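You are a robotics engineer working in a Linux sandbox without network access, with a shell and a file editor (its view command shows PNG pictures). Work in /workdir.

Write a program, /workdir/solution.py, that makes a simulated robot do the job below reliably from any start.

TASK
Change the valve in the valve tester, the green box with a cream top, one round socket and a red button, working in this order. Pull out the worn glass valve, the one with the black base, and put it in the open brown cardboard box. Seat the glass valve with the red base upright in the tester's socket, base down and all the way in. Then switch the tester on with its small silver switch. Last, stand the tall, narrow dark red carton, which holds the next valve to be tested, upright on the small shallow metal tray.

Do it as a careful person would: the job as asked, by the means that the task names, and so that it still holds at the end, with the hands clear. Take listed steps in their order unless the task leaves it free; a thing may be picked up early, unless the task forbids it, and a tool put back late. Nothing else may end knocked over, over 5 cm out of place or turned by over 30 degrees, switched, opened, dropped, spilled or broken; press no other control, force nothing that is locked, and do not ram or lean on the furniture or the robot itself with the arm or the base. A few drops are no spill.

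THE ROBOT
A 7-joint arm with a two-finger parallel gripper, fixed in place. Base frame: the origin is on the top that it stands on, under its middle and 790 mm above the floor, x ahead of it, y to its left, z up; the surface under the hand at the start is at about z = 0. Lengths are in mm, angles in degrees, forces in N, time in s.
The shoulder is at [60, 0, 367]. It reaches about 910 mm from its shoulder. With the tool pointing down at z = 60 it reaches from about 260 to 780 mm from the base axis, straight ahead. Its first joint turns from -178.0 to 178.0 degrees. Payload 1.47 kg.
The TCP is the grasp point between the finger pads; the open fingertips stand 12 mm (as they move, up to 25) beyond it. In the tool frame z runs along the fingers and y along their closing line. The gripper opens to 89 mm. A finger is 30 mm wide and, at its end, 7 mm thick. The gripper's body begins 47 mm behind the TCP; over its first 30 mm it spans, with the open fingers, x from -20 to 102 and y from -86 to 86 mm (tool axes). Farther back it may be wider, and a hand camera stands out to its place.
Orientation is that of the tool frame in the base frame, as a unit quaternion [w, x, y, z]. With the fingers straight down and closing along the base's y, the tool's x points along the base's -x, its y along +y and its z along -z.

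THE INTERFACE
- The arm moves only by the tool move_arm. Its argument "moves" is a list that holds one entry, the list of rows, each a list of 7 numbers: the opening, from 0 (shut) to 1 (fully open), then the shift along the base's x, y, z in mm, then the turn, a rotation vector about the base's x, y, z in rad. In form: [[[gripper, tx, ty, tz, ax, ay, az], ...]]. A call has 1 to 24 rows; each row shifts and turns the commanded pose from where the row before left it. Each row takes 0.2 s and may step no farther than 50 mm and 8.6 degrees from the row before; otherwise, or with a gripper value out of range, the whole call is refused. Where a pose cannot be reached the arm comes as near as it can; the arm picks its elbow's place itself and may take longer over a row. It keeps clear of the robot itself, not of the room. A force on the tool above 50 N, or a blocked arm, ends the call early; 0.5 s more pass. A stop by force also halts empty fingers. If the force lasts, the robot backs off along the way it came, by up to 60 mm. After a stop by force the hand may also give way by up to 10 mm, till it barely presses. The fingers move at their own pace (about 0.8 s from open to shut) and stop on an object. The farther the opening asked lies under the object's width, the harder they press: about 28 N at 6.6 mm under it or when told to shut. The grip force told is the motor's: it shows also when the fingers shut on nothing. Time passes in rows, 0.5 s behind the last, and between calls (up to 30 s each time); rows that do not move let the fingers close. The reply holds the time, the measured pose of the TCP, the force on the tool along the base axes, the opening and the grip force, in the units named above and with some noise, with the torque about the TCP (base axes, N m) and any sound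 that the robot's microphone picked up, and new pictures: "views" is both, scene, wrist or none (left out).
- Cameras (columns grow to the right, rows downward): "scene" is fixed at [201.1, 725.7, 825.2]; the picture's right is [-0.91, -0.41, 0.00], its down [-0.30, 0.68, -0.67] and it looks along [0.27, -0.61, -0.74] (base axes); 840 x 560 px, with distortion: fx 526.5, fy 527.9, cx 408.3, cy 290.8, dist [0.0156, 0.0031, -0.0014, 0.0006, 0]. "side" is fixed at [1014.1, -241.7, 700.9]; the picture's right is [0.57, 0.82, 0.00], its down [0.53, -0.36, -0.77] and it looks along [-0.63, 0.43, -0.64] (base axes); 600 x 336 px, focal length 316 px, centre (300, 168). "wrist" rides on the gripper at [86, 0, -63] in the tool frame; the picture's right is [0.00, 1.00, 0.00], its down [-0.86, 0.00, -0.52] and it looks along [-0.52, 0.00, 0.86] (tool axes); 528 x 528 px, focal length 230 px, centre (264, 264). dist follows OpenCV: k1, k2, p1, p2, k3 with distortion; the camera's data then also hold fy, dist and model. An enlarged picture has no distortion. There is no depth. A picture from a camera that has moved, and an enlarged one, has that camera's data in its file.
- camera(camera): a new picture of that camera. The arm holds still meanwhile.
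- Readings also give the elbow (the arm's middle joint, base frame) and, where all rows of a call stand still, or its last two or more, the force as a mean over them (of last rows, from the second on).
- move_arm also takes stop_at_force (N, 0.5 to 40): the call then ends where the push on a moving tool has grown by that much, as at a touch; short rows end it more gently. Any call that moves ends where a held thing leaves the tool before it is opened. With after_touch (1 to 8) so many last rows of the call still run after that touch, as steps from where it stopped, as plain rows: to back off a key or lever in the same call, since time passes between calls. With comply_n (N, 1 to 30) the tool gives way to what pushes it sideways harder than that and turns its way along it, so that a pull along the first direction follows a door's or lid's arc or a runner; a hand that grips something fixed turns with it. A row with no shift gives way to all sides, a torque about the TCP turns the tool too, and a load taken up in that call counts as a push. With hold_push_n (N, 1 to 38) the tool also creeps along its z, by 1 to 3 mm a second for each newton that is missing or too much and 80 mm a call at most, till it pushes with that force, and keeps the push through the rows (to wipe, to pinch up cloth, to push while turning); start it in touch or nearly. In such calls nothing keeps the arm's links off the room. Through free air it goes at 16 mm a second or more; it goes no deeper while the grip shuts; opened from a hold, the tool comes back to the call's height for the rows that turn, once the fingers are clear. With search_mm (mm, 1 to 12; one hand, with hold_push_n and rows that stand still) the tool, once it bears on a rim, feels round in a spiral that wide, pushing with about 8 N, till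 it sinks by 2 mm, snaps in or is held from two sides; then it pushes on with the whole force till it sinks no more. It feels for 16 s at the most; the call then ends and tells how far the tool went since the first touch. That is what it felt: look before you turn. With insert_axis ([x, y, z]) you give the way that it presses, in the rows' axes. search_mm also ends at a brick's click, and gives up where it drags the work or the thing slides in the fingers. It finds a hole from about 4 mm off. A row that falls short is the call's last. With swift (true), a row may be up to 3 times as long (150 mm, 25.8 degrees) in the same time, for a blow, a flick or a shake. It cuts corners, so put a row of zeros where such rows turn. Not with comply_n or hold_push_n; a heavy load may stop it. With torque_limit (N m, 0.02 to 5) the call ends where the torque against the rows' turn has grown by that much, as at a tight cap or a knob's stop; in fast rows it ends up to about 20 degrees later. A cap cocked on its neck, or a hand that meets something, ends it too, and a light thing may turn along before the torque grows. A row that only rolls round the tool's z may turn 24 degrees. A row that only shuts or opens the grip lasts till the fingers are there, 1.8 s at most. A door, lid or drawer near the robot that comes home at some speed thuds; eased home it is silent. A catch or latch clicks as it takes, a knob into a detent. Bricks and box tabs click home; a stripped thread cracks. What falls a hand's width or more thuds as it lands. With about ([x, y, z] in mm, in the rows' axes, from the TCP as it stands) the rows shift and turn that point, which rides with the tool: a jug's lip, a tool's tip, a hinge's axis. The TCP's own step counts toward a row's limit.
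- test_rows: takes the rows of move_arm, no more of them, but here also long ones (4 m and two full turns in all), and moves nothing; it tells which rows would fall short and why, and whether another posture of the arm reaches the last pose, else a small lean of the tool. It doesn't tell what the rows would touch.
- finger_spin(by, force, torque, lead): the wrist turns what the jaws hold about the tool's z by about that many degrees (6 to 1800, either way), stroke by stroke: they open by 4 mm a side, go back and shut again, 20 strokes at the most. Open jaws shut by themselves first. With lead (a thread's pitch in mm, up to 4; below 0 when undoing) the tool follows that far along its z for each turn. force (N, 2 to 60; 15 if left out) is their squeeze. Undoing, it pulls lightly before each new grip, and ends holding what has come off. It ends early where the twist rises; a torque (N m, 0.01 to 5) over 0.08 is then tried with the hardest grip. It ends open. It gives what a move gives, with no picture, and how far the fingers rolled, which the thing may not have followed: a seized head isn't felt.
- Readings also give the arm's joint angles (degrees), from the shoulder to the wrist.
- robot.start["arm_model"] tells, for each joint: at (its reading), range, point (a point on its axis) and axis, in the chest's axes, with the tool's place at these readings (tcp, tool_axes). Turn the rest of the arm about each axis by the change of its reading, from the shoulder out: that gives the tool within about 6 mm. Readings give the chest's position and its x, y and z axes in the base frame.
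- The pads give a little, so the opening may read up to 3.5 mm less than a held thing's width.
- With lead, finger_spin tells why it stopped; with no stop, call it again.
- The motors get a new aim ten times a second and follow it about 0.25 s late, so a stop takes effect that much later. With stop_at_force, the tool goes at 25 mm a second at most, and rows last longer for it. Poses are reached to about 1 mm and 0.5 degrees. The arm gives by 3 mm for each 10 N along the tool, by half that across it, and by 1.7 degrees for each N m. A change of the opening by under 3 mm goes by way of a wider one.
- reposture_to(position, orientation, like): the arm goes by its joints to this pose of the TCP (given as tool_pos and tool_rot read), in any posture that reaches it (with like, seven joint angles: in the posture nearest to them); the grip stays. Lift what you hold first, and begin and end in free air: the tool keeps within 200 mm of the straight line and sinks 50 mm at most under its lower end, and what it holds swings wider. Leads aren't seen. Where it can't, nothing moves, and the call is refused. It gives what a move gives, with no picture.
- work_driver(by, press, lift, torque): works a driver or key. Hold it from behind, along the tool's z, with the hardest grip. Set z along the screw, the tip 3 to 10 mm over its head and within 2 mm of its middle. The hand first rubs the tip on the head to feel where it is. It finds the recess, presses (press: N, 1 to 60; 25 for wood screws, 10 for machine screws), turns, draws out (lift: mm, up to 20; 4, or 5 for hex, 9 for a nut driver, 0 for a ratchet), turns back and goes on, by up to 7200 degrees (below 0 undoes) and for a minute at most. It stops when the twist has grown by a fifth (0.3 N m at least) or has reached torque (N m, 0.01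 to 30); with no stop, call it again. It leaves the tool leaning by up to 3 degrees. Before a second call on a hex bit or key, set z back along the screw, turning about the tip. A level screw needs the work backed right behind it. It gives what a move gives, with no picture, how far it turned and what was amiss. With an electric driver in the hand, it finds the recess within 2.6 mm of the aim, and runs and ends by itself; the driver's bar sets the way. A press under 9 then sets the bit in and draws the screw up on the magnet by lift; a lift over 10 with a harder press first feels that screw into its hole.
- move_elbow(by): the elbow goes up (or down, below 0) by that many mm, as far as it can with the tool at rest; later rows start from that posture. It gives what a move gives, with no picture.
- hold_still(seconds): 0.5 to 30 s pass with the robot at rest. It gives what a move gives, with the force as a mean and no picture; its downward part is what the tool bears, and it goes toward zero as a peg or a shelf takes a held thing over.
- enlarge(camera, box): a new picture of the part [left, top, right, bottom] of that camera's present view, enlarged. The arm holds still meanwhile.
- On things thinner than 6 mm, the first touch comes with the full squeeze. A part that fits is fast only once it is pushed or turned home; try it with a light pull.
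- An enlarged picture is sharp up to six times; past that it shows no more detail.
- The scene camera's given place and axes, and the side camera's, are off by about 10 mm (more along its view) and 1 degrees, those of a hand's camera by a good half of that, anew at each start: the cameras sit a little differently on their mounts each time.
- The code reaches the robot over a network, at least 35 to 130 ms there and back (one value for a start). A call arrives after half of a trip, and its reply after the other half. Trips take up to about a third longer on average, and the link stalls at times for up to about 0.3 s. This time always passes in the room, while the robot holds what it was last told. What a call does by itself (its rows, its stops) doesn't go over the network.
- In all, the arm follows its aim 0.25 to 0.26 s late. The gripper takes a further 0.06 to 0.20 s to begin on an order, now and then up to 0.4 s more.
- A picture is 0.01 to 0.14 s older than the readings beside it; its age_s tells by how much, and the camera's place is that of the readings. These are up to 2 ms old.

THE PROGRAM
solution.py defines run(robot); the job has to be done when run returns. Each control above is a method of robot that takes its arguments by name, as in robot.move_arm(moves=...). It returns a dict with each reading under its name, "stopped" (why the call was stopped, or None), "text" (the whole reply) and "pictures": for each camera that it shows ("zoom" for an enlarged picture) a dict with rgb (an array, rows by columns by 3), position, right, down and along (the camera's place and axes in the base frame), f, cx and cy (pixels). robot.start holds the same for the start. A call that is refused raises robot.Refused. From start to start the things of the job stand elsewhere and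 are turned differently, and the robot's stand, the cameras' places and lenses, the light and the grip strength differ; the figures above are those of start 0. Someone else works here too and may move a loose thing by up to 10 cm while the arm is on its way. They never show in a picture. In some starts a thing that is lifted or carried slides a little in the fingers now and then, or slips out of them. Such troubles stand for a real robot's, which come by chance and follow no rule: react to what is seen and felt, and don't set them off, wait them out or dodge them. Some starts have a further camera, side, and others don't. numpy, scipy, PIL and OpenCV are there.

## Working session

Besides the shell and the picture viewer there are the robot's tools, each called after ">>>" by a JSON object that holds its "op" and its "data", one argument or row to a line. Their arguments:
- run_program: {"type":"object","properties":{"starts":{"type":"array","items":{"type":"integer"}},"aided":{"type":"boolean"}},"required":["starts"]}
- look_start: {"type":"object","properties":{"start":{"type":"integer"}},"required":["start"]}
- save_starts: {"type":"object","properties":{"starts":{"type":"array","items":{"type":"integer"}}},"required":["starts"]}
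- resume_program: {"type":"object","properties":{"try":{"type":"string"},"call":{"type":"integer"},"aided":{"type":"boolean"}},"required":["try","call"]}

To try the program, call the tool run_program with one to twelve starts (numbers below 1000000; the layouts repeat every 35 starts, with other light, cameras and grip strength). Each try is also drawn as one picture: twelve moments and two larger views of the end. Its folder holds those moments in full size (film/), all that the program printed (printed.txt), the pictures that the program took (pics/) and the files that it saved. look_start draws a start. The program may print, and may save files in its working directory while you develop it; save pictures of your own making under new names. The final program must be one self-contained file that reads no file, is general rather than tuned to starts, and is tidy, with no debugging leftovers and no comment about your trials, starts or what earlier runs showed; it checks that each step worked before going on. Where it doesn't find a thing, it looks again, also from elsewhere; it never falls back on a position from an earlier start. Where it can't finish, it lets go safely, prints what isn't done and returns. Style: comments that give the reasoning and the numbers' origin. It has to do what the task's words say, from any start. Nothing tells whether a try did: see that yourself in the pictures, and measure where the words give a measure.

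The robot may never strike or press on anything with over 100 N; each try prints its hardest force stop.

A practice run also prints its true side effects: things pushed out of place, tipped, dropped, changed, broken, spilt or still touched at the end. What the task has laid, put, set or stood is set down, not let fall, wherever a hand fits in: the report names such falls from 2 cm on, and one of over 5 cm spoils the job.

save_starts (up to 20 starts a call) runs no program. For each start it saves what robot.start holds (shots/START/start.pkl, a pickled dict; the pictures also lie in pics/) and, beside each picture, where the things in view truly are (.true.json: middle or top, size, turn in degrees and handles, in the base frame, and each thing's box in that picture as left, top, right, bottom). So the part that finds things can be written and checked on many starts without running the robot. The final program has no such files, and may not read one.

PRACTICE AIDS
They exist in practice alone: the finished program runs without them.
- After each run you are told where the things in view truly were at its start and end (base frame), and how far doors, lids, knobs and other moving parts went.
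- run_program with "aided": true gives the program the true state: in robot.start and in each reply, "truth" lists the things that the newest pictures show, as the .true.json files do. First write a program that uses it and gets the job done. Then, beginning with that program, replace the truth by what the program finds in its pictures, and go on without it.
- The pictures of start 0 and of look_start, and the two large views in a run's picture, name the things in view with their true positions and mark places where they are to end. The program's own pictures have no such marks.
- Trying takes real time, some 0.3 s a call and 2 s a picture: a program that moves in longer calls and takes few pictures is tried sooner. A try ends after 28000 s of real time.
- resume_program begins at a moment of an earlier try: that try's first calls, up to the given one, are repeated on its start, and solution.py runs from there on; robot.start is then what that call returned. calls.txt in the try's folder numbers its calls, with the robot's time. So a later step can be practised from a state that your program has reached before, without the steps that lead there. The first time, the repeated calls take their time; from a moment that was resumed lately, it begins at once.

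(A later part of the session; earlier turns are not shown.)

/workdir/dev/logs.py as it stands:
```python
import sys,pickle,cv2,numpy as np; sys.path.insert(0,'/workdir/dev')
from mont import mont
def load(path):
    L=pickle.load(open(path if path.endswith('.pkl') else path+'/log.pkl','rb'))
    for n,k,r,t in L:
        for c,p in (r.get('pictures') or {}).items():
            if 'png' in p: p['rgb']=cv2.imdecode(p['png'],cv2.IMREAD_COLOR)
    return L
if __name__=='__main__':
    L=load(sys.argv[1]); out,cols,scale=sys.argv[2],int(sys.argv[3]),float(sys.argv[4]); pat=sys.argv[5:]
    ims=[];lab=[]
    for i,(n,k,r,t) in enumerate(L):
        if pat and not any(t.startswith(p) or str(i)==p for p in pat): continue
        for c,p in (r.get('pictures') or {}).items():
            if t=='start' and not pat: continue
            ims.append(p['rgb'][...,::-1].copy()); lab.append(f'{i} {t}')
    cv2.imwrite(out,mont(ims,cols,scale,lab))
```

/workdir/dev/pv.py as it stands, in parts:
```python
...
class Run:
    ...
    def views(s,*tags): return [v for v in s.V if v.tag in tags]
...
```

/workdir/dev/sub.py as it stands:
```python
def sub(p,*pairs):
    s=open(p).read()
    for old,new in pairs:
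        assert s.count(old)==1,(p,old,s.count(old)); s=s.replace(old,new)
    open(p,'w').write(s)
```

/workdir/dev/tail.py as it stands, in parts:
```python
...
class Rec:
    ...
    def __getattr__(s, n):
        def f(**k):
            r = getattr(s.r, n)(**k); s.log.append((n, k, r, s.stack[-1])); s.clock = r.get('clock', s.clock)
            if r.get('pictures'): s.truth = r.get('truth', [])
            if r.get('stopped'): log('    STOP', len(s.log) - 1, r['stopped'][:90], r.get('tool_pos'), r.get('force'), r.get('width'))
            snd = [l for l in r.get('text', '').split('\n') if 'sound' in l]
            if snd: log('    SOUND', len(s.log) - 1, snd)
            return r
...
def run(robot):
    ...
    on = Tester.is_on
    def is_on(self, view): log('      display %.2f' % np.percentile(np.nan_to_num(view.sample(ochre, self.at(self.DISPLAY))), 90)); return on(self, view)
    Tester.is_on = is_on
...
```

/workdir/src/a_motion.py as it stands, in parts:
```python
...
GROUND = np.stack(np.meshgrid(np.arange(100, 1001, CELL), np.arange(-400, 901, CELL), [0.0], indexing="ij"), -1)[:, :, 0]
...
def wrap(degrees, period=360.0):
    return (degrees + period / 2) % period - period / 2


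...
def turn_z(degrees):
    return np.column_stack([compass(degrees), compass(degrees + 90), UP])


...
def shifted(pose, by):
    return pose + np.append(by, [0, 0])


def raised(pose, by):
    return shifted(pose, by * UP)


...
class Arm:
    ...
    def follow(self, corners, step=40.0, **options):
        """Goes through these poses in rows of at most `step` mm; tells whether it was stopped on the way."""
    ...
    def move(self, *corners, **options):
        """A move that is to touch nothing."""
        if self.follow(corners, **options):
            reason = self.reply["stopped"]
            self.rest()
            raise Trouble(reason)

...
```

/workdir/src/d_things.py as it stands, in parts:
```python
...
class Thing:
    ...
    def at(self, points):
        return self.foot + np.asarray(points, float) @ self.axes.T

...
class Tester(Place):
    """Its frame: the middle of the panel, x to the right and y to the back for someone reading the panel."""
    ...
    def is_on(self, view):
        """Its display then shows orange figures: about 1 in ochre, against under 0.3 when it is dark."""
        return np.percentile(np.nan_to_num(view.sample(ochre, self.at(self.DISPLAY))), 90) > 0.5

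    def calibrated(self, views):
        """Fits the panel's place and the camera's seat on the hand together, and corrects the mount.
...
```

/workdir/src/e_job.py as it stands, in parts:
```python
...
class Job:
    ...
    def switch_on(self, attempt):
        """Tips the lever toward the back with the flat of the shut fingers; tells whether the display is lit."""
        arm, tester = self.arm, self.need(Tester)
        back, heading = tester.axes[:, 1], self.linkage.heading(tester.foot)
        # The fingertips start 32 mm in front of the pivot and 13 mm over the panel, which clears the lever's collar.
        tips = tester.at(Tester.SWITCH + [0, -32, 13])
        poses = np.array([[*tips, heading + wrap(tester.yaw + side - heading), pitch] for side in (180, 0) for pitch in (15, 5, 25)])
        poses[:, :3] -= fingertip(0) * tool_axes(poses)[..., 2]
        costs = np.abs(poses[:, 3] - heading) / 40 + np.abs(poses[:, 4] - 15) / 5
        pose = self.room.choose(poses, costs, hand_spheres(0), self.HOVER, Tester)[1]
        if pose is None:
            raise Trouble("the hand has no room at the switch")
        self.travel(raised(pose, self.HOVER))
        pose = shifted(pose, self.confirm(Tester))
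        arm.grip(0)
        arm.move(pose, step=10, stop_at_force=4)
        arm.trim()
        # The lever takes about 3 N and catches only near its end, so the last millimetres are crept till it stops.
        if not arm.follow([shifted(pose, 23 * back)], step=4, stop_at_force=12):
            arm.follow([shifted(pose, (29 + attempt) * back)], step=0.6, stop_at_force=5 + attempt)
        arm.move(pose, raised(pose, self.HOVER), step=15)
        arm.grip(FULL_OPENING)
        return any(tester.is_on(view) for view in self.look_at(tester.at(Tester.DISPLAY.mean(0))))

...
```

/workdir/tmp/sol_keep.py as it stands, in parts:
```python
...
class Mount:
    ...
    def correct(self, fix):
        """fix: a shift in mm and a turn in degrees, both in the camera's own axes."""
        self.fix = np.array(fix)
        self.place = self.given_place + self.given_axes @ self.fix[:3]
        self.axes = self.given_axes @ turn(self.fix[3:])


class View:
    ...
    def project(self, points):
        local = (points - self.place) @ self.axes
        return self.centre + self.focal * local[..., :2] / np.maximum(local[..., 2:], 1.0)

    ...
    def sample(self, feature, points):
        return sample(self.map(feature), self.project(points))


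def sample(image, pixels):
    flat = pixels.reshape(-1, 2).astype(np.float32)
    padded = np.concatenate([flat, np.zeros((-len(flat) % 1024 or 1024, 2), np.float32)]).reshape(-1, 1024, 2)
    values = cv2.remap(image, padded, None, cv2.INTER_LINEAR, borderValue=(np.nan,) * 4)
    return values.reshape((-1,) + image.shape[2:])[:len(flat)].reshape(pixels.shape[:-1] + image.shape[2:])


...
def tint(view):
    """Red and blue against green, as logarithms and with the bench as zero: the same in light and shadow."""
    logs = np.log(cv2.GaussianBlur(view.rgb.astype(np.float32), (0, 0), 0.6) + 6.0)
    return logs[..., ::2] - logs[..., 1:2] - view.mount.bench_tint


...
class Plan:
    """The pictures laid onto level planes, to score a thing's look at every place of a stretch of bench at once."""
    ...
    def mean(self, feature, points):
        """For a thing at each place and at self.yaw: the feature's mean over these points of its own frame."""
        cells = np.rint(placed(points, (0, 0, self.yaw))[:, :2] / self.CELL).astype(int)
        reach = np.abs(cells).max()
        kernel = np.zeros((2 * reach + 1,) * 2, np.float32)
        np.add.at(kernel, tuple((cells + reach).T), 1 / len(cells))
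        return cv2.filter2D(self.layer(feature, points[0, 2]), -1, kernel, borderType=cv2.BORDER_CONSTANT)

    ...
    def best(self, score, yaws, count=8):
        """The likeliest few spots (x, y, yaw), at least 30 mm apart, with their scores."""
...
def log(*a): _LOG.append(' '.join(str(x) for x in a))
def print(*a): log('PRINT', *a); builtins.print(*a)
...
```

View /workdir/tmp/m1.png

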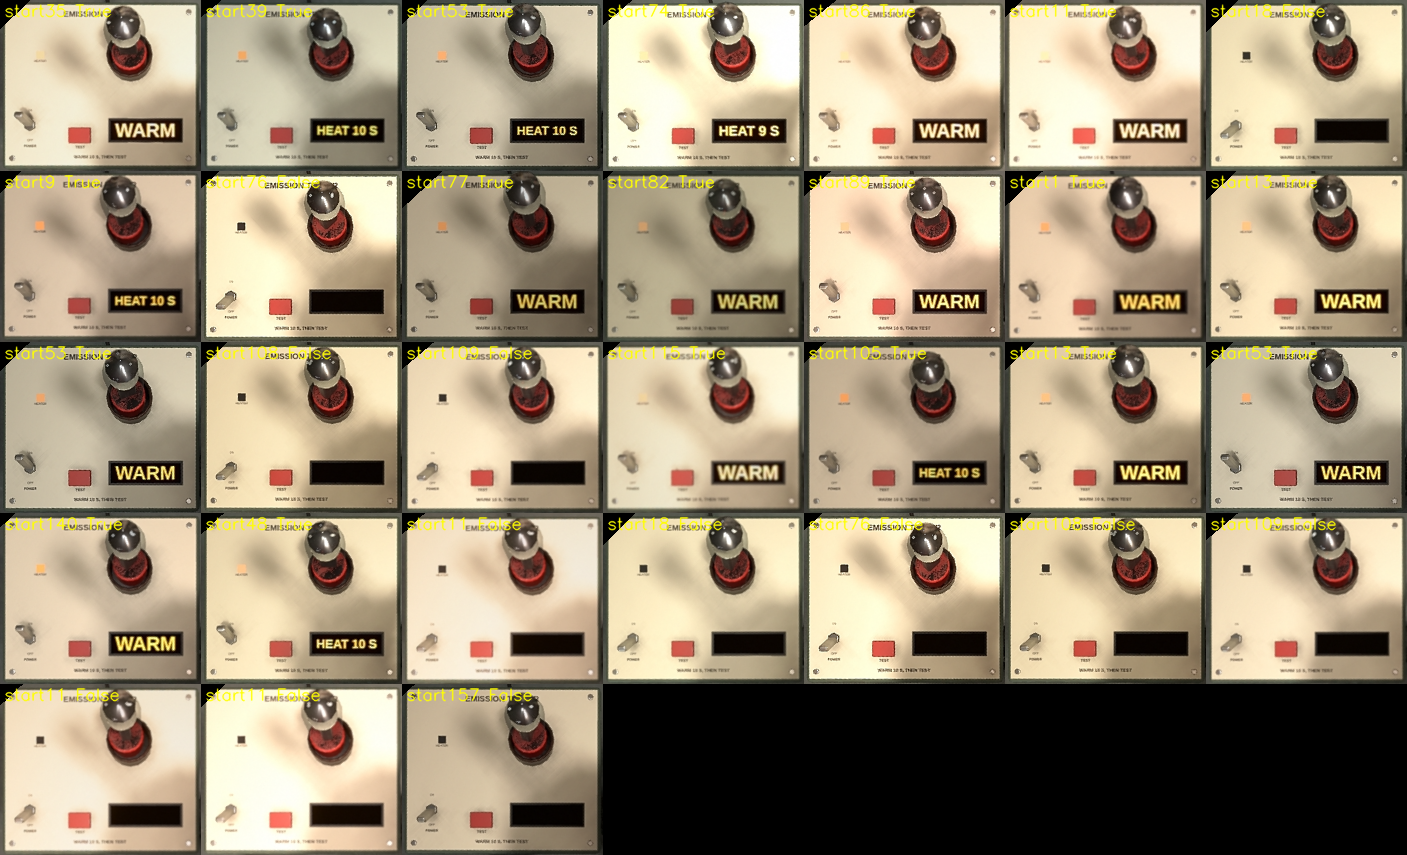

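```bash
cd /workdir/dev; cat > t_on2.py <<'E'
from pv import *
D=pickle.load(open('/workdir/tmp/on.pkl','rb'))
res={}
for name,i,first,on,img,msk,bt in D:
    b=np.where(msk,np.log(img.mean(2)+8),np.nan)
    def reg(c,s): return b[int(85+c[1]-s[1]/2):int(85+c[1]+s[1]/2)+1,int(100+c[0]-s[0]/2):int(100+c[0]+s[0]/2)+1]
    for size in ((62,15),(56,10)):
        d=reg((45,-45),size); p=reg((45,-22),(62,6))
        if np.isfinite(d).mean()<.5: continue
        res.setdefault((size,first,on),[]).append((np.nanpercentile(d,90)-np.nanmedian(p),np.nanpercentile(d,90)-np.nanpercentile(d,10)))
for k,v in sorted(res.items()):
    v=np.array(v); print(k,len(v),'vs panel %.2f..%.2f'%(np.nanmin(v[:,0]),np.nanmax(v[:,0])),'range %.2f..%.2f'%(v[:,1].min(),v[:,1].max()))
E
python3 t_on2.py
cat > t_cal.py <<'E'
from pv import *
_fe=fit_edges
def fit_edges(*a):
    r=_fe(*a); print(' share %.2f'%r[1],r[0],end=''); return r
import pv; pv.fit_edges=fit_edges
for p in sys.argv[1:]:
    r=Run(p); sv=r.views('survey')[:12]; r.mount.correct(np.zeros(6))
    r.mount.bench_tint=np.nanmedian([sample(tint(v),v.project(GROUND[40:130:2,80:190:2])) for v in sv],(0,1,2))
    g=Plan(sv,None,GROUND[0,0,:2],GROUND[-1,-1,:2]).best(Tester.score,Tester.yaws); spot,sc=next(g); print(r.name,spot-r.panel,'%.2f %.2f'%(sc,next(g)[1]),end='')
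    t=Tester([*spot[:2],0],turn_z(spot[2])).calibrated(sv); t.calibrated(sv+r.views('look_at')[:3]); print()
E
python3 t_cal.py ../runs/019_start46 ../runs/019_start11 ../runs/020_start140 ../runs/020_start157
```

```text
((56, 10), False, False) 150 vs panel -2.89..-1.99 range 0.07..0.33
((56, 10), True, False) 7 vs panel -2.55..-2.40 range 0.09..0.19
((56, 10), True, True) 49 vs panel 0.05..0.48 range 0.88..2.81
((62, 15), False, False) 150 vs panel -2.88..-1.91 range 0.08..0.40
((62, 15), True, False) 7 vs panel -2.55..-2.37 range 0.10..0.23
((62, 15), True, True) 49 vs panel 0.04..0.46 range 1.48..2.80
019_start46 [-26.5  19.1 363. ] 0.62 0.33 share 0.98 [ 737.8  -10.9 -134.8    7.6  -10.8  -17.8    0.6    0.5    0.4    0.6] share 0.95 [ 735.4  -14.  -135.    10.3   -9.5  -17.2    0.6    0.4    0.6    0.5]
019_start11 [ -5.5  -7.9 363. ] 0.76 0.32 share 0.96 [ 736.2  -10.2 -134.8   -8.5   -6.3    0.     0.5   -0.    -0.2    0.8] share 0.95 [ 735.4  -14.  -135.    -4.1   -5.9   -0.4    0.4   -0.2   -0.     0.8]
020_start140 [ -5.5   1.1 363. ] 0.85 0.31 share 0.97 [ 736.4  -12.3 -135.    -3.6   -2.2   -8.1    0.2   -0.1   -0.1    0.7] share 0.94 [ 735.5  -13.9 -135.    -1.1   -2.    -9.     0.    -0.3   -0.     0.6]
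020_start157 [ -2.5   1.1 363. ] 0.55 0.32 share 0.95 [ 738.3  -13.2 -135.    -4.4   -0.7  -16.5    0.1   -0.7    0.1    0.6] share 0.91 [ 735.4  -13.7 -135.    -3.9    1.6  -15.     0.2   -0.7    0.2    0.5]
```

```bash
cd /workdir/dev; python3 - <<'E'
from sub import sub
sub('/workdir/src/e_job.py',
('''        # The fingertips start 32 mm in front of the pivot and 13 mm over the panel, which clears the lever's collar.
        tips = tester.at(Tester.SWITCH + [0, -32, 13])
        poses = np.array([[*tips, heading + wrap(tester.yaw + side - heading), pitch] for side in (180, 0) for pitch in (15, 5, 25)])
''','''        # The fingertips start 32 mm in front of the pivot and half way up the lever, which is about 20 mm long:
        # lower they would meet its collar, and higher they would ride up onto its end.
        tips = tester.at(Tester.SWITCH + [0, -32, 10.5])
        poses = np.array([[*tips, heading + wrap(tester.yaw + side - heading), pitch]
                          for side in (180, 0) for pitch in (15, 5, 20)])
'''),
('''        # The lever takes about 3 N and catches only near its end, so the last millimetres are crept till it stops.
        if not arm.follow([shifted(pose, 23 * back)], step=4, stop_at_force=12):
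            arm.follow([shifted(pose, (29 + attempt) * back)], step=0.6, stop_at_force=5 + attempt)
        arm.move(pose, raised(pose, self.HOVER), step=15)
''','''        # The lever takes a few newtons and snaps over with a click. The push ends there and eases off slowly,
        # since a lever that is pressed into its stop and let go at once can spring back.
        for reach in range(14, 29 + 2 * attempt, 2):
            if arm.follow([shifted(pose, reach * back)], step=3, stop_at_force=10) or "click" in str(arm.reply.get("heard")):
                break
        arm.move(shifted(arm.pose, -6 * back), step=1)
        arm.move(raised(pose, self.HOVER), step=15)
'''))
sub('/workdir/src/d_things.py',
('''        """Its display then shows orange figures: about 1 in ochre, against under 0.3 when it is dark."""
        return np.percentile(np.nan_to_num(view.sample(ochre, self.at(self.DISPLAY))), 90) > 0.5
''','''        """Its display then shows figures as bright as the panel beside it; else it is 2 or more darker all over."""
        display, panel = (view.sample(brightness, self.at(self.DISPLAY + [0, y, 0])) for y in (0, 23))
        return np.percentile(np.nan_to_num(display), 90) > np.median(np.nan_to_num(panel, nan=6.0)) - 1
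'''))
sub('/workdir/dev/tail.py',
("""log('      display %.2f' % np.percentile(np.nan_to_num(view.sample(ochre, self.at(self.DISPLAY))), 90))""",
"""log('      display %.2f' % (np.nanpercentile(view.sample(brightness, self.at(self.DISPLAY)), 90) - np.nanmedian(view.sample(brightness, self.at(self.DISPLAY + [0, 23, 0])))))"""),
("""if 'sound' in l]""","""if 'heard' in l]"""))
E
cd ..; ./build.sh dev; cat dev/digest.py; cat dev/after.sh
```

```text
1687 solution.py
import sys,re,glob
for d in sys.argv[1:]:
    T=open(d+'/trace.txt').read().split('\n'); o=[]; last=None
    for i,l in enumerate(T):
        m=re.match(r'\s+fit ([\d.]+) (\w+)\[.*?\](?:.*err\[(.*?)\])?',l)
        if m: last=(m.group(1),m.group(2),m.group(3))
        m=re.search(r'recognise\((\w+).*-> (None|.*)',l)
        if m:
            e=re.search(r'err\[(.*?)\]',l); o.append('R:%s %s'%(m.group(1)[:4],'NONE' if m.group(2).startswith('None') else ' '.join(e.group(1).split()[:2]) if e else last and last[0]))
        if 'confirm(' in l and last: o.append('c%s %s%s'%(last[1][:3],last[0],'!' if '-> !' in l else ''))
        m=re.search(r'plan_take.*-> \(([\w.]+),',l)
        if m: o.append('plan '+m.group(1))
        m=re.search(r'grip first ([\d.]+) best ([\d.]+) .* t(\d+)',l)
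        if m: o.append('grip %s t%s'%(m.group(2),m.group(3)))
        m=re.search(r'lower.*-> (\w+) \[(.*)\] gap (\S+)',l)
        if m: o.append('low %s dz%s g%s'%(m.group(1)[0],m.group(2).split()[-1],m.group(3)))
        if 'display' in l or 'SOUND' in l or 'PRINT' in l or 'Error' in l or l.startswith('real'): o.append(l.strip()[:110])
        if 'STOP' in l and 'changed by as much' not in l: o.append(l.strip()[:110])
    print(d.split('/')[-1],'|',' | '.join(o))
#!/bin/bash
# trace from the first trouble on
sed -n '/PRINT/,$p' /workdir/runs/$1/trace.txt | grep -v back_off | sed 's/the force on the tool changed by as much as was asked; the commanded pos[^[]*/F /; s/  */ /g' | cut -c1-${3:-170} | head -${2:-60}
```

>>> {"op": "run_program", "data": {
  "starts": [177,178,181,182,183,187,189,191]
}}

```text
start 177: the program ran to its end; ended at 232 s after 125 calls; force stops 0; side effects: none; picture: runs/023_start177/film.png
truly, at the start (base frame, mm): power valve middle [697.0, -88.0, 105.0], turned -45.0 degrees; mailing carton middle [354.0, 416.0, 50.0], turned -124.0 degrees; power valve middle [586.0, 408.0, 41.0], turned -70.0 degrees; valve tester socket top [697.0, -88.0, 63.0], turned -135.0 degrees; valve tester power switch middle [717.0, 32.0, 72.0], turned to -0.0 degrees (shut 0.0, open 50.0); boxed power valve middle [541.0, 48.0, 48.0], turned 36.0 degrees; parts tray middle [635.0, 94.0, 7.0], turned -152.0 degrees; metronome pendulum catch middle [410.0, 113.0, 202.0], turned to -0.0 degrees (shut 0.0, open 70.0); metronome pendulum middle [405.0, 118.0, 131.0], turned to 0.0 degrees (shut -28.0, open 28.0); metronome middle [436.0, 88.0, 105.0], turned -135.0 degrees; radio microphone pack middle [562.0, 308.0, 28.0],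 turned -135.0 degrees
truly, at the end (base frame, mm): power valve middle [355.0, 412.0, 47.0], turned -33.0 degrees; mailing carton middle [354.0, 417.0, 50.0], turned -124.0 degrees; power valve middle [696.0, -89.0, 105.0], turned 144.0 degrees; valve tester socket top [697.0, -88.0, 63.0], turned -135.0 degrees; valve tester power switch middle [725.0, 25.0, 72.0], turned to 50.0 degrees (shut 0.0, open 50.0); boxed power valve middle [635.0, 93.0, 50.0], turned 119.0 degrees; parts tray middle [635.0, 94.0, 7.0], turned -152.0 degrees; valve tester test button middle [679.0, 0.0, 63.0], slid to -0.0 (shut 0.0, open 2.0); battery meter test button middle [689.0, 194.0, 29.0], slid to -0.0 (shut 0.0, open 2.0); battery meter middle [728.0, 191.0, 22.0], turned -135.0 degrees; valve tester middle [700.0, -49.0, 39.0], turned -135.0 degrees; metronome pendulum catch middle [410.0, 113.0, 202.0], turned to -0.0 degrees (shut 0.0, open 70.0); radio microphone pack middle [615.0, 255.0, 28.0], turned -135.0 degrees; metronome middle [436.0, 88.0, 105.0], turned -135.0 degrees; metronome pendulum middle [405.0, 118.0, 131.0], turned to 0.0 degrees (shut -28.0, open 28.0); radio microphone pack middle [665.0, 304.0, 28.0], turned -135.0 degrees
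truly, parts that move: valve tester power switch turns from 0 (shut) to 50 (open) degrees: -0 at the start, -0 to 50 on the way, 50 at the end; metronome pendulum catch turns from 0 (shut) to 70 (open) degrees: -0 at the start, -0 to -0 on the way, -0 at the end; metronome pendulum turns from -28 (shut) to 28 (open) degrees: 0 at the start, 0 to 0 on the way, 0 at the end; metronome winding key turns from 0 (shut) to 360 (open) degrees: -0 at the start, -0 to -0 on the way, -0 at the end; soldering station power switch turns from 0 (shut) to 50 (open) degrees: -0 at the start, -0 to -0 on the way, -0 at the end; soldering station heat knob turns from 0 (shut) to 270 (open) degrees: 0 at the start, 0 to 0 on the way, 0 at the end; valve tester test button slides from 0 (shut) to 2 (open) mm: -0 at the start, -0 to -0 on the way, -0 at the end; battery meter test button slides from 0 (shut) to 2 (open) mm: -0 at the start, -0 to -0 on the way, -0 at the end
All steps are done.

start 178: the program ran to its end; ended at 240 s after 122 calls; force stops 0; side effects: none; picture: runs/023_start178/film.png
truly, at the start (base frame, mm): power valve middle [732.0, -53.0, 105.0], turned -45.0 degrees; mailing carton middle [627.0, 653.0, 50.0], turned 163.0 degrees; power valve middle [515.0, 23.0, 41.0], turned 69.0 degrees; valve tester socket top [732.0, -53.0, 63.0], turned -135.0 degrees; valve tester power switch middle [753.0, 68.0, 72.0], turned to -0.0 degrees (shut 0.0, open 50.0); boxed power valve middle [421.0, 233.0, 48.0], turned 66.0 degrees; parts tray middle [642.0, 148.0, 7.0], turned 15.0 degrees; metronome pendulum catch middle [446.0, 148.0, 202.0], turned to -0.0 degrees (shut 0.0, open 70.0); metronome pendulum middle [441.0, 153.0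, 131.0], turned to 0.0 degrees (shut -28.0, open 28.0); metronome middle [471.0, 123.0, 105.0], turned -135.0 degrees; soldering iron middle [412.0, 12.0, 43.0], turned -135.0 degrees; metronome winding key middle [424.0, 70.0, 40.0], turned to -0.0 degrees (shut 0.0, open 360.0); jack plug with its wire hooked on middle [235.0, -128.0, 88.0], turned -135.0 degrees; solder wire dispenser middle [371.0, -102.0, 31.0], turned -135.0 degrees; spring vice sprung jaw middle [218.0, -135.0, 77.0], slid to 0.5 (shut 0.0, open 16.0); soldering station power switch middle [577.0, -155.0, 64.0], turned to -0.0 degrees (shut 0.0, open 50.0)
truly, at the end (base frame, mm): power valve middle [592.0, 633.0, 47.0], turned 15.0 degrees; mailing carton middle [628.0, 653.0, 50.0], turned 163.0 degrees; power valve middle [734.0, -53.0, 105.0], turned 37.0 degrees; valve tester socket top [732.0, -53.0, 63.0], turned -135.0 degrees; valve tester power switch middle [760.0, 60.0, 72.0], turned to 50.0 degrees (shut 0.0, open 50.0); boxed power valve middle [642.0, 150.0, 50.0], turned 104.0 degrees; parts tray middle [642.0, 149.0, 7.0], turned 14.0 degrees; valve tester test button middle [714.0, 35.0, 63.0], slid to -0.0 (shut 0.0, open 2.0); battery meter test button middle [724.0, 229.0, 29.0], slid to -0.0 (shut 0.0, open 2.0); metronome pendulum catch middle [446.0, 148.0, 202.0], turned to -0.0 degrees (shut 0.0, open 70.0); metronome pendulum middle [441.0, 153.0, 131.0], turned to 0.0 degrees (shut -28.0, open 28.0); radio microphone pack middle [651.0, 290.0, 28.0], turned -135.0 degrees; metronome middle [471.0, 123.0, 105.0], turned -135.0 degrees; battery meter middle [764.0, 226.0, 22.0], turned -135.0 degrees; valve tester middle [735.0, -14.0, 39.0], turned -135.0 degrees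; radio microphone pack middle [700.0, 339.0, 28.0], turned -135.0 degrees
truly, parts that move: valve tester power switch turns from 0 (shut) to 50 (open) degrees: -0 at the start, -0 to 50 on the way, 50 at the end; metronome pendulum catch turns from 0 (shut) to 70 (open) degrees: -0 at the start, -0 to -0 on the way, -0 at the end; metronome pendulum turns from -28 (shut) to 28 (open) degrees: 0 at the start, 0 to 0 on the way, 0 at the end; metronome winding key turns from 0 (shut) to 360 (open) degrees: -0 at the start, -0 to -0 on the way, -0 at the end; spring vice sprung jaw slides from 0 (shut) to 16 (open) mm: 0.5 at the start, 0.5 to 0.5 on the way, 0.5 at the end; soldering station power switch turns from 0 (shut) to 50 (open) degrees: -0 at the start, -0 to -0 on the way, -0 at the end; soldering station heat knob turns from 0 (shut) to 270 (open) degrees: 0 at the start, 0 to 0 on the way, 0 at the end; valve tester test button slides from 0 (shut) to 2 (open) mm: -0 at the start, -0 to -0 on the way, -0 at the end
All steps are done.

start 181: the program ran to its end; ended at 228 s after 114 calls; force stops 0; side effects: none; picture: runs/023_start181/film.png
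truly, at the start (base frame, mm): power valve middle [732.0, -53.0, 105.0], turned -45.0 degrees; mailing carton middle [536.0, 537.0, 50.0], turned -38.0 degrees; power valve middle [333.0, 217.0, 41.0], turned -48.0 degrees; valve tester socket top [732.0, -53.0, 63.0], turned -135.0 degrees; valve tester power switch middle [753.0, 68.0, 72.0], turned to -0.0 degrees (shut 0.0, open 50.0); boxed power valve middle [487.0, 315.0, 48.0], turned -19.0 degrees; parts tray middle [609.0, 91.0, 7.0], turned -141.0 degrees; metronome pendulum catch middle [446.0, 148.0, 202.0], turned to -0.0 degrees (shut 0.0, open 70.0); metronome pendulum middle [440.0, 154.0, 131.0], turned to 0.0 degrees (shut -28.0, open 28.0); soldering iron middle [412.0, 13.0, 43.0], turned -135.0 degrees; soldering station power switch middle [577.0, -155.0, 64.0], turned to -0.0 degrees (shut 0.0, open 50.0); metronome middle [471.0, 123.0, 105.0], turned -135.0 degrees; metronome winding key middle [424.0, 71.0, 40.0], turned to -0.0 degrees (shut 0.0, open 360.0); soldering station heat knob middle [527.0, -209.0, 62.0], turned to 0.0 degrees (shut 0.0, open 270.0); solder wire dispenser middle [371.0, -102.0, 31.0], turned -135.0 degrees; jack plug with its wire hooked on middle [235.0, -128.0, 88.0], turned -135.0 degrees
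truly, at the end (base frame, mm): power valve middle [540.0, 537.0, 47.0], turned 48.0 degrees; mailing carton middle [536.0, 537.0, 50.0], turned -38.0 degrees; power valve middle [733.0, -53.0, 105.0], turned -131.0 degrees; valve tester socket top [732.0, -53.0, 63.0], turned -135.0 degrees; valve tester power switch middle [760.0, 60.0, 72.0], turned to 50.0 degrees (shut 0.0, open 50.0); boxed power valve middle [609.0, 90.0, 50.0], turned -51.0 degrees; parts tray middle [610.0, 91.0, 7.0], turned -141.0 degrees; valve tester test button middle [714.0, 36.0, 63.0], slid to -0.0 (shut 0.0, open 2.0); metronome pendulum catch middle [446.0, 148.0, 202.0], turned to -0.0 degrees (shut 0.0, open 70.0); metronome middle [471.0, 123.0, 105.0], turned -135.0 degrees; metronome pendulum middle [440.0, 154.0, 131.0], turned to 0.0 degrees (shut -28.0, open 28.0); valve tester middle [735.0, -14.0, 39.0], turned -135.0 degrees; metronome winding key middle [424.0, 71.0, 40.0], turned to -0.0 degrees (shut 0.0, open 360.0); battery meter test button middle [724.0, 229.0, 29.0], slid to -0.0 (shut 0.0, open 2.0); soldering iron cord middle [581.0, -77.0, 11.0]; soldering iron middle [412.0, 13.0, 43.0], turned -135.0 degrees
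truly, parts that move: valve tester power switch turns from 0 (shut) to 50 (open) degrees: -0 at the start, -0 to 50 on the way, 50 at the end; metronome pendulum catch turns from 0 (shut) to 70 (open) degrees: -0 at the start, -0 to -0 on the way, -0 at the end; metronome pendulum turns from -28 (shut) to 28 (open) degrees: 0 at the start, 0 to 0 on the way, 0 at the end; soldering station power switch turns from 0 (shut) to 50 (open) degrees: -0 at the start, -0 to -0 on the way, -0 at the end; metronome winding key turns from 0 (shut) to 360 (open) degrees: -0 at the start, -0 to -0 on the way, -0 at the end; soldering station heat knob turns from 0 (shut) to 270 (open) degrees: 0 at the start, 0 to 0 on the way, 0 at the end; valve tester test button slides from 0 (shut) to 2 (open) mm: -0 at the start, -0 to -0 on the way, -0 at the end; battery meter test button slides from 0 (shut) to 2 (open) mm: -0 at the start, -0 to -0 on the way, -0 at the end
All steps are done.

start 182: the program ran to its end; ended at 241 s after 126 calls; force stops 0; side effects: none; picture: runs/023_start182/film.png
truly, at the start (base frame, mm): power valve middle [732.0, -53.0, 105.0], turned -45.0 degrees; mailing carton middle [494.0, 497.0, 50.0], turned 67.0 degrees; power valve middle [378.0, 304.0, 41.0], turned 58.0 degrees; valve tester socket top [732.0, -53.0, 63.0], turned -135.0 degrees; valve tester power switch middle [753.0, 68.0, 72.0], turned to -0.0 degrees (shut 0.0, open 50.0); boxed power valve middle [476.0, 245.0, 48.0], turned 126.0 degrees; parts tray middle [563.0, 212.0, 7.0], turned 57.0 degrees; fume extractor fan wheel middle [431.0, -347.0, 115.0], turned to 0.0 degrees (shut 0.0, open 360.0); soldering station heat knob middle [527.0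, -209.0, 62.0], turned to 0.0 degrees (shut 0.0, open 270.0); fume extractor middle [431.0, -346.0, 101.0], turned -135.0 degrees; soldering station power switch middle [577.0, -155.0, 64.0], turned to -0.0 degrees (shut 0.0, open 50.0); jack plug with its wire hooked on middle [235.0, -128.0, 88.0], turned -135.0 degrees; solder wire dispenser middle [371.0, -102.0, 31.0], turned -135.0 degrees; metronome pendulum catch middle [446.0, 148.0, 202.0], turned to -0.0 degrees (shut 0.0, open 70.0); spring vice sprung jaw middle [218.0, -135.0, 77.0], slid to 0.5 (shut 0.0, open 16.0); fume extractor power switch middle [423.0, -275.0, 17.0], turned to -0.0 degrees (shut 0.0, open 50.0)
truly, at the end (base frame, mm): power valve middle [489.0, 490.0, 47.0], turned 18.0 degrees; mailing carton middle [494.0, 497.0, 50.0], turned 67.0 degrees; power valve middle [733.0, -52.0, 105.0], turned 10.0 degrees; valve tester socket top [732.0, -53.0, 63.0], turned -135.0 degrees; valve tester power switch middle [760.0, 60.0, 72.0], turned to 50.0 degrees (shut 0.0, open 50.0); boxed power valve middle [563.0, 212.0, 50.0], turned 143.0 degrees; parts tray middle [563.0, 212.0, 7.0], turned 57.0 degrees; metronome pendulum catch middle [446.0, 148.0, 202.0], turned to -0.0 degrees (shut 0.0, open 70.0); metronome pendulum middle [441.0, 153.0, 131.0], turned to 0.0 degrees (shut -28.0, open 28.0); metronome middle [471.0, 123.0, 105.0], turned -135.0 degrees; radio microphone pack middle [651.0, 290.0, 28.0], turned -135.0 degrees; radio microphone pack middle [598.0, 343.0, 28.0], turned -135.0 degrees; battery meter test button middle [724.0, 229.0, 29.0], slid to -0.0 (shut 0.0, open 2.0); radio microphone pack middle [700.0, 339.0, 28.0], turned -135.0 degrees; metronome winding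 key middle [424.0, 70.0, 40.0], turned to -0.0 degrees (shut 0.0, open 360.0); radio microphone pack middle [647.0, 392.0, 28.0], turned -135.0 degrees
truly, parts that move: valve tester power switch turns from 0 (shut) to 50 (open) degrees: -0 at the start, -0 to 50 on the way, 50 at the end; fume extractor fan wheel turns from 0 (shut) to 360 (open) degrees: 0 at the start, 0 to 0 on the way, 0 at the end; soldering station heat knob turns from 0 (shut) to 270 (open) degrees: 0 at the start, 0 to 0 on the way, 0 at the end; soldering station power switch turns from 0 (shut) to 50 (open) degrees: -0 at the start, -0 to -0 on the way, -0 at the end; metronome pendulum catch turns from 0 (shut) to 70 (open) degrees: -0 at the start, -0 to -0 on the way, -0 at the end; spring vice sprung jaw slides from 0 (shut) to 16 (open) mm: 0.5 at the start, 0.5 to 0.5 on the way, 0.5 at the end; fume extractor power switch turns from 0 (shut) to 50 (open) degrees: -0 at the start, -0 to -0 on the way, -0 at the end; metronome pendulum turns from -28 (shut) to 28 (open) degrees: 0 at the start, 0 to 0 on the way, 0 at the end
All steps are done.

start 183: the program ran to its end; ended at 230 s after 119 calls; force stops 0; side effects: none; picture: runs/023_start183/film.png
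truly, at the start (base frame, mm): power valve middle [697.0, -88.0, 105.0], turned -45.0 degrees; mailing carton middle [359.0, 411.0, 50.0], turned -43.0 degrees; power valve middle [432.0, 237.0, 41.0], turned 122.0 degrees; valve tester socket top [697.0, -88.0, 63.0], turned -135.0 degrees; valve tester power switch middle [717.0, 32.0, 72.0], turned to -0.0 degrees (shut 0.0, open 50.0); boxed power valve middle [569.0, 148.0, 48.0], turned 88.0 degrees; parts tray middle [646.0, 92.0, 7.0], turned 45.0 degrees; metronome pendulum catch middle [410.0, 113.0, 202.0], turned to -0.0 degrees (shut 0.0, open 70.0); metronome pendulum middle [405.0, 118.0, 131.0], turned to 0.0 degrees (shut -28.0, open 28.0); radio microphone pack middle [562.0, 308.0, 28.0], turned -135.0 degrees; radio microphone pack middle [612.0, 357.0, 28.0], turned -135.0 degrees; metronome middle [436.0, 88.0, 105.0], turned -135.0 degrees; radio microphone pack middle [615.0, 255.0, 28.0], turned -135.0 degrees; radio microphone pack middle [665.0, 304.0, 28.0], turned -135.0 degrees
truly, at the end (base frame, mm): power valve middle [364.0, 411.0, 47.0], turned 9.0 degrees; mailing carton middle [359.0, 411.0, 50.0], turned -43.0 degrees; power valve middle [698.0, -88.0, 105.0], turned 149.0 degrees; valve tester socket top [697.0, -88.0, 63.0], turned -135.0 degrees; valve tester power switch middle [725.0, 25.0, 72.0], turned to 50.0 degrees (shut 0.0, open 50.0); boxed power valve middle [647.0, 93.0, 50.0], turned 49.0 degrees; parts tray middle [646.0, 92.0, 7.0], turned 45.0 degrees; valve tester test button middle [679.0, 0.0, 63.0], slid to -0.0 (shut 0.0, open 2.0); battery meter test button middle [689.0, 194.0, 29.0], slid to -0.0 (shut 0.0, open 2.0); battery meter middle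 [728.0, 191.0, 22.0], turned -135.0 degrees; valve tester middle [700.0, -49.0, 39.0], turned -135.0 degrees; radio microphone pack middle [615.0, 255.0, 28.0], turned -135.0 degrees; metronome pendulum catch middle [410.0, 113.0, 202.0], turned to -0.0 degrees (shut 0.0, open 70.0); metronome middle [436.0, 88.0, 105.0], turned -135.0 degrees; metronome pendulum middle [405.0, 118.0, 131.0], turned to 0.0 degrees (shut -28.0, open 28.0); radio microphone pack middle [665.0, 304.0, 28.0], turned -135.0 degrees
truly, parts that move: valve tester power switch turns from 0 (shut) to 50 (open) degrees: -0 at the start, -0 to 50 on the way, 50 at the end; metronome pendulum catch turns from 0 (shut) to 70 (open) degrees: -0 at the start, -0 to -0 on the way, -0 at the end; metronome pendulum turns from -28 (shut) to 28 (open) degrees: 0 at the start, 0 to 0 on the way, 0 at the end; metronome winding key turns from 0 (shut) to 360 (open) degrees: -0 at the start, -0 to -0 on the way, -0 at the end; soldering station power switch turns from 0 (shut) to 50 (open) degrees: -0 at the start, -0 to -0 on the way, -0 at the end; soldering station heat knob turns from 0 (shut) to 270 (open) degrees: 0 at the start, 0 to 0 on the way, 0 at the end; valve tester test button slides from 0 (shut) to 2 (open) mm: -0 at the start, -0 to -0 on the way, -0 at the end; battery meter test button slides from 0 (shut) to 2 (open) mm: -0 at the start, -0 to -0 on the way, -0 at the end
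All steps are done.

start 187: the program ran to its end; ended at 236 s after 120 calls; force stops 0; side effects: none; picture: runs/023_start187/film.png
truly, at the start (base frame, mm): power valve middle [732.0, -53.0, 105.0], turned -45.0 degrees; mailing carton middle [395.0, 467.0, 50.0], turned 51.0 degrees; power valve middle [365.0, 207.0, 41.0], turned 146.0 degrees; valve tester socket top [732.0, -53.0, 63.0], turned -135.0 degrees; valve tester power switch middle [753.0, 68.0, 72.0], turned to -0.0 degrees (shut 0.0, open 50.0); boxed power valve middle [551.0, 200.0, 48.0], turned 162.0 degrees; parts tray middle [631.0, 146.0, 7.0], turned 36.0 degrees; metronome pendulum catch middle [446.0, 148.0, 202.0], turned to -0.0 degrees (shut 0.0, open 70.0); metronome pendulum middle [440.0, 154.0, 131.0], turned to 0.0 degrees (shut -28.0, open 28.0); soldering iron middle [412.0, 13.0, 43.0], turned -135.0 degrees; soldering station power switch middle [577.0, -155.0, 64.0], turned to -0.0 degrees (shut 0.0, open 50.0); soldering station heat knob middle [527.0, -209.0, 62.0], turned to 0.0 degrees (shut 0.0, open 270.0); solder wire dispenser middle [371.0, -102.0, 31.0], turned -135.0 degrees; metronome winding key middle [424.0, 71.0, 40.0], turned to -0.0 degrees (shut 0.0, open 360.0); metronome middle [471.0, 123.0, 105.0], turned -135.0 degrees; jack plug with its wire hooked on middle [235.0, -128.0, 88.0], turned -135.0 degrees
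truly, at the end (base frame, mm): power valve middle [388.0, 463.0, 47.0], turned 95.0 degrees; mailing carton middle [395.0, 467.0, 50.0], turned 51.0 degrees; power valve middle [732.0, -54.0, 105.0], turned 77.0 degrees; valve tester socket top [732.0, -53.0, 63.0], turned -135.0 degrees; valve tester power switch middle [760.0, 60.0, 72.0], turned to 50.0 degrees (shut 0.0, open 50.0); boxed power valve middle [632.0, 146.0, 50.0], turned 124.0 degrees; parts tray middle [631.0, 146.0, 7.0], turned 36.0 degrees; valve tester test button middle [714.0, 36.0, 63.0], slid to -0.0 (shut 0.0, open 2.0); metronome pendulum catch middle [446.0, 148.0, 202.0], turned to -0.0 degrees (shut 0.0, open 70.0); metronome pendulum middle [440.0, 154.0, 131.0], turned to 0.0 degrees (shut -28.0, open 28.0); battery meter test button middle [724.0, 229.0, 29.0], slid to -0.0 (shut 0.0, open 2.0); metronome middle [471.0, 123.0, 105.0], turned -135.0 degrees; radio microphone pack middle [650.0, 290.0, 28.0], turned -135.0 degrees; battery meter middle [764.0, 227.0, 22.0], turned -135.0 degrees; valve tester middle [735.0, -14.0, 39.0], turned -135.0 degrees; radio microphone pack middle [597.0, 343.0, 28.0], turned -135.0 degrees
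truly, parts that move: valve tester power switch turns from 0 (shut) to 50 (open) degrees: -0 at the start, -0 to 50 on the way, 50 at the end; metronome pendulum catch turns from 0 (shut) to 70 (open) degrees: -0 at the start, -0 to -0 on the way, -0 at the end; metronome pendulum turns from -28 (shut) to 28 (open) degrees: 0 at the start, 0 to 0 on the way, 0 at the end; soldering station power switch turns from 0 (shut) to 50 (open) degrees: -0 at the start, -0 to -0 on the way, -0 at the end; soldering station heat knob turns from 0 (shut) to 270 (open) degrees: 0 at the start, 0 to 0 on the way, 0 at the end; metronome winding key turns from 0 (shut) to 360 (open) degrees: -0 at the start, -0 to -0 on the way, -0 at the end; valve tester test button slides from 0 (shut) to 2 (open) mm: -0 at the start, -0 to -0 on the way, -0 at the end; battery meter test button slides from 0 (shut) to 2 (open) mm: -0 at the start, -0 to -0 on the way, -0 at the end
All steps are done.

start 189: the program ran to its end; ended at 241 s after 126 calls; force stops 0; side effects: none; picture: runs/023_start189/film.png
truly, at the start (base frame, mm): power valve middle [732.0, -53.0, 105.0], turned -45.0 degrees; mailing carton middle [504.0, 521.0, 50.0], turned -122.0 degrees; power valve middle [532.0, 38.0, 41.0], turned 120.0 degrees; valve tester socket top [732.0, -53.0, 63.0], turned -135.0 degrees; valve tester power switch middle [753.0, 68.0, 72.0], turned to -0.0 degrees (shut 0.0, open 50.0); boxed power valve middle [436.0, 298.0, 48.0], turned 48.0 degrees; parts tray middle [668.0, 161.0, 7.0], turned -152.0 degrees; metronome pendulum catch middle [446.0, 148.0, 202.0], turned to -0.0 degrees (shut 0.0, open 70.0); metronome pendulum middle [441.0, 153.0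, 131.0], turned to 0.0 degrees (shut -28.0, open 28.0); metronome middle [471.0, 123.0, 105.0], turned -135.0 degrees; soldering iron middle [412.0, 12.0, 43.0], turned -135.0 degrees; metronome winding key middle [424.0, 70.0, 40.0], turned to -0.0 degrees (shut 0.0, open 360.0); jack plug with its wire hooked on middle [235.0, -128.0, 88.0], turned -135.0 degrees; spring vice sprung jaw middle [218.0, -135.0, 77.0], slid to 0.5 (shut 0.0, open 16.0); solder wire dispenser middle [371.0, -102.0, 31.0], turned -135.0 degrees; soldering station power switch middle [577.0, -155.0, 64.0], turned to -0.0 degrees (shut 0.0, open 50.0)
truly, at the end (base frame, mm): power valve middle [505.0, 514.0, 47.0], turned 11.0 degrees; mailing carton middle [504.0, 521.0, 50.0], turned -122.0 degrees; power valve middle [732.0, -54.0, 105.0], turned 41.0 degrees; valve tester socket top [732.0, -53.0, 63.0], turned -135.0 degrees; valve tester power switch middle [760.0, 60.0, 72.0], turned to 50.0 degrees (shut 0.0, open 50.0); boxed power valve middle [668.0, 162.0, 50.0], turned 25.0 degrees; parts tray middle [668.0, 161.0, 7.0], turned -152.0 degrees; battery meter test button middle [724.0, 229.0, 29.0], slid to -0.0 (shut 0.0, open 2.0); valve tester test button middle [714.0, 35.0, 63.0], slid to -0.0 (shut 0.0, open 2.0); radio microphone pack middle [651.0, 290.0, 28.0], turned -135.0 degrees; battery meter middle [764.0, 226.0, 22.0], turned -135.0 degrees; metronome pendulum catch middle [446.0, 148.0, 202.0], turned to -0.0 degrees (shut 0.0, open 70.0); metronome pendulum middle [441.0, 153.0, 131.0], turned to 0.0 degrees (shut -28.0, open 28.0); metronome middle [471.0, 123.0, 105.0], turned -135.0 degrees; radio microphone pack middle [700.0, 339.0, 28.0], turned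 -135.0 degrees; valve tester middle [735.0, -14.0, 39.0], turned -135.0 degrees
truly, parts that move: valve tester power switch turns from 0 (shut) to 50 (open) degrees: -0 at the start, -0 to 50 on the way, 50 at the end; metronome pendulum catch turns from 0 (shut) to 70 (open) degrees: -0 at the start, -0 to -0 on the way, -0 at the end; metronome pendulum turns from -28 (shut) to 28 (open) degrees: 0 at the start, 0 to 0 on the way, 0 at the end; metronome winding key turns from 0 (shut) to 360 (open) degrees: -0 at the start, -0 to -0 on the way, -0 at the end; spring vice sprung jaw slides from 0 (shut) to 16 (open) mm: 0.5 at the start, 0.5 to 0.5 on the way, 0.5 at the end; soldering station power switch turns from 0 (shut) to 50 (open) degrees: -0 at the start, -0 to -0 on the way, -0 at the end; soldering station heat knob turns from 0 (shut) to 270 (open) degrees: 0 at the start, 0 to 0 on the way, 0 at the end; valve tester test button slides from 0 (shut) to 2 (open) mm: -0 at the start, -0 to -0 on the way, -0 at the end
All steps are done.

start 191: the program ran to its end; ended at 224 s after 113 calls; force stops 0; side effects: none; picture: runs/023_start191/film.png
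truly, at the start (base frame, mm): power valve middle [697.0, -88.0, 105.0], turned -45.0 degrees; mailing carton middle [361.0, 321.0, 50.0], turned -125.0 degrees; power valve middle [532.0, 42.0, 41.0], turned 18.0 degrees; valve tester socket top [697.0, -88.0, 63.0], turned -135.0 degrees; valve tester power switch middle [717.0, 32.0, 72.0], turned to -0.0 degrees (shut 0.0, open 50.0); boxed power valve middle [532.0, 137.0, 48.0], turned -51.0 degrees; parts tray middle [628.0, 102.0, 7.0], turned 122.0 degrees; metronome pendulum catch middle [410.0, 113.0, 202.0], turned to -0.0 degrees (shut 0.0, open 70.0); metronome pendulum middle [405.0, 118.0, 131.0], turned to 0.0 degrees (shut -28.0, open 28.0); soldering iron middle [377.0, -23.0, 43.0], turned -135.0 degrees; soldering station power switch middle [541.0, -190.0, 64.0], turned to -0.0 degrees (shut 0.0, open 50.0); metronome middle [436.0, 88.0, 105.0], turned -135.0 degrees; soldering station heat knob middle [492.0, -244.0, 62.0], turned to 0.0 degrees (shut 0.0, open 270.0); metronome winding key middle [389.0, 35.0, 40.0], turned to -0.0 degrees (shut 0.0, open 360.0); solder wire dispenser middle [336.0, -138.0, 31.0], turned -135.0 degrees; jack plug with its wire hooked on middle [200.0, -163.0, 88.0], turned -135.0 degrees
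truly, at the end (base frame, mm): power valve middle [362.0, 314.0, 47.0], turned -1.0 degrees; mailing carton middle [361.0, 321.0, 50.0], turned -125.0 degrees; power valve middle [697.0, -89.0, 105.0], turned -124.0 degrees; valve tester socket top [697.0, -88.0, 63.0], turned -135.0 degrees; valve tester power switch middle [725.0, 25.0, 72.0], turned to 50.0 degrees (shut 0.0, open 50.0); boxed power valve middle [628.0, 102.0, 50.0], turned -60.0 degrees; parts tray middle [628.0, 102.0, 7.0], turned 122.0 degrees; valve tester test button middle [679.0, 0.0, 63.0], slid to -0.0 (shut 0.0, open 2.0); battery meter test button middle [689.0, 194.0, 29.0], slid to -0.0 (shut 0.0, open 2.0); battery meter middle [728.0, 191.0, 22.0], turned -135.0 degrees; metronome pendulum catch middle [410.0, 113.0, 202.0], turned to -0.0 degrees (shut 0.0, open 70.0); radio microphone pack middle [615.0, 255.0, 28.0], turned -135.0 degrees; valve tester middle [700.0, -49.0, 39.0], turned -135.0 degrees; metronome middle [436.0, 88.0, 105.0], turned -135.0 degrees; metronome pendulum middle [405.0, 118.0, 131.0], turned to 0.0 degrees (shut -28.0, open 28.0); radio microphone pack middle [665.0, 304.0, 28.0], turned -135.0 degrees
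truly, parts that move: valve tester power switch turns from 0 (shut) to 50 (open) degrees: -0 at the start, -0 to 50 on the way, 50 at the end; metronome pendulum catch turns from 0 (shut) to 70 (open) degrees: -0 at the start, -0 to -0 on the way, -0 at the end; metronome pendulum turns from -28 (shut) to 28 (open) degrees: 0 at the start, 0 to 0 on the way, 0 at the end; soldering station power switch turns from 0 (shut) to 50 (open) degrees: -0 at the start, -0 to -0 on the way, -0 at the end; soldering station heat knob turns from 0 (shut) to 270 (open) degrees: 0 at the start, 0 to 0 on the way, 0 at the end; metronome winding key turns from 0 (shut) to 360 (open) degrees: -0 at the start, -0 to -0 on the way, -0 at the end; valve tester test button slides from 0 (shut) to 2 (open) mm: -0 at the start, -0 to -0 on the way, -0 at the end; battery meter test button slides from 0 (shut) to 2 (open) mm: -0 at the start, -0 to -0 on the way, -0 at the end
All steps are done.
```

```bash
cd /workdir; python3 dev/digest.py runs/023_* | sed 's/SOUND/S/g; s/heard: //g'
```

```text
023_start177 | R:Box 0.56 | R:Tray 0.30 | R:Cart 0.83 | R:RedV 0.84 | R:Worn 0.84 | plan 5.02 | cTes 0.98 | cBox 0.94 | low T dz0.1 g20 | plan 6.45 | cRed 0.96 | cRed 0.98 | cTes 0.88 | grip 0.87 t0 | low T dz-0. g15 | cRed 0.85 | cTes 0.98 | display 0.22 | plan 2.21 | cCar 0.97 | cCar 0.95 | cTra 0.91 | grip 0.90 t0 | low T dz-0.5 g23 | cCar 0.86 | PRINT All steps are done. | real 527 clock 232
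023_start178 | R:Box 0.79 | R:Tray 0.49 | R:Cart 0.98 | R:RedV 0.56 | R:Worn 0.56 | plan 30.84 | cTes 0.89 | cBox 0.93 | low T dz-2.5 g8 | plan 5.34 | cRed 0.91 | cRed 0.92 | cTes 0.93 | grip 0.96 t0 | low T dz-4.6 g15 | cRed 0.72 | cTes 0.98 | S 89 ['click'] | display 0.31 | plan 3.63 | cCar 0.97 | cCar 0.87 | cTra 0.96 | grip 0.66 t3 | low T dz5.4 g33 | cCar 0.59 | PRINT All steps are done. | real 619 clock 240
023_start181 | R:Box 0.49 | R:Tray 0.89 | R:Cart 0.94 | R:RedV 0.79 | R:Worn 0.79 | plan 3.42 | cTes 0.93 | cBox 0.75 | low T dz0. g25 | plan 4.85 | cRed 0.95 | cRed 0.98 | cTes 0.97 | grip 0.95 t0 | low T dz0.1 g16 | cRed 0.80 | cTes 0.98 | S 84 ['click'] | display 0.27 | plan 1.67 | cCar 0.91 | cCar 0.81 | cTra 0.96 | grip 0.91 t0 | low T dz0. g30 | cCar 0.61 | PRINT All steps are done. | real 557 clock 228
023_start182 | R:Box 0.54 | R:Tray 0.47 | R:Cart 0.91 | R:RedV 0.80 | R:Worn 0.80 | plan 4.17 | cTes 0.93 | cBox 0.87 | low T dz-0. g23 | plan 4.85 | cRed 0.98 | cRed 0.98 | cTes 0.97 | grip 0.98 t1 | low T dz0. g14 | cRed 0.80 | cTes 0.98 | S 94 ['click'] | display 0.22 | plan 5.03 | cCar 0.97 | cCar 0.96 | cTra 0.95 | grip 0.90 t0 | low T dz-0.2 g32 | cCar 0.58 | PRINT All steps are done. | real 576 clock 241
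023_start183 | R:Box 0.32 | R:Tray 0.88 | R:Cart 0.92 | R:RedV 0.72 | R:Worn 0.72 | plan 4.02 | cTes 0.98 | cBox 0.72 | low T dz-5.6 g24 | plan 6.69 | cRed 0.93 | cRed 0.97 | cTes 0.92 | grip 0.98 t0 | low T dz-0.1 g15 | cRed 0.75 | cTes 0.96 | S 90 ['click'] | display 0.21 | plan 2.33 | cCar 0.97 | cCar 0.88 | cTra 0.89 | grip 0.94 t2 | low T dz-0. g33 | cCar 0.81 | PRINT All steps are done. | real 563 clock 230
023_start187 | R:Box 0.65 | R:Tray 0.32 | R:Cart 0.93 | R:RedV 0.78 | R:Worn 0.78 | plan 4.42 | cTes 0.95 | cBox 0.97 | low T dz-0. g20 | plan 5.09 | cRed 0.92 | cRed 0.95 | cTes 0.97 | grip 0.96 t1 | low T dz0.1 g16 | cRed 0.87 | cTes 0.96 | S 88 ['click'] | display 0.14 | plan 2.96 | cCar 0.97 | cCar 0.91 | cTra 0.87 | grip 0.89 t0 | low T dz0.1 g31 | cCar 0.68 | PRINT All steps are done. | real 573 clock 236
023_start189 | R:Box 0.53 | R:Tray 0.54 | R:Cart 0.87 | R:RedV 0.62 | R:Worn 0.62 | plan 4.42 | cTes 0.94 | cBox 0.97 | low T dz-0.5 g19 | plan 7.75 | cRed 0.92 | cRed 0.96 | cTes 0.95 | grip 0.96 t0 | low T dz-3.3 g22 | cRed 0.73 | cTes 0.96 | S 92 ['click'] | display 0.30 | plan 0.93 | cCar 0.94 | cCar 0.87 | cTra 0.90 | grip 0.86 t1 | low T dz0. g30 | cCar 0.75 | PRINT All steps are done. | real 574 clock 241
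023_start191 | R:Box 0.52 | R:Tray 0.31 | R:Cart 0.92 | R:RedV 0.76 | R:Worn 0.76 | plan 4.71 | cTes 0.95 | cBox 0.92 | low T dz0.1 g23 | plan 7.44 | cRed 0.92 | cRed 0.98 | cTes 0.97 | grip 0.96 t0 | low T dz-0.1 g15 | cRed 0.79 | cTes 0.98 | S 83 ['click'] | display 0.11 | plan 2.43 | cCar 0.97 | cCar 0.88 | cTra 0.91 | grip 0.89 t0 | low T dz0. g31 | cCar 0.79 | PRINT All steps are done. | real 555 clock 224
```

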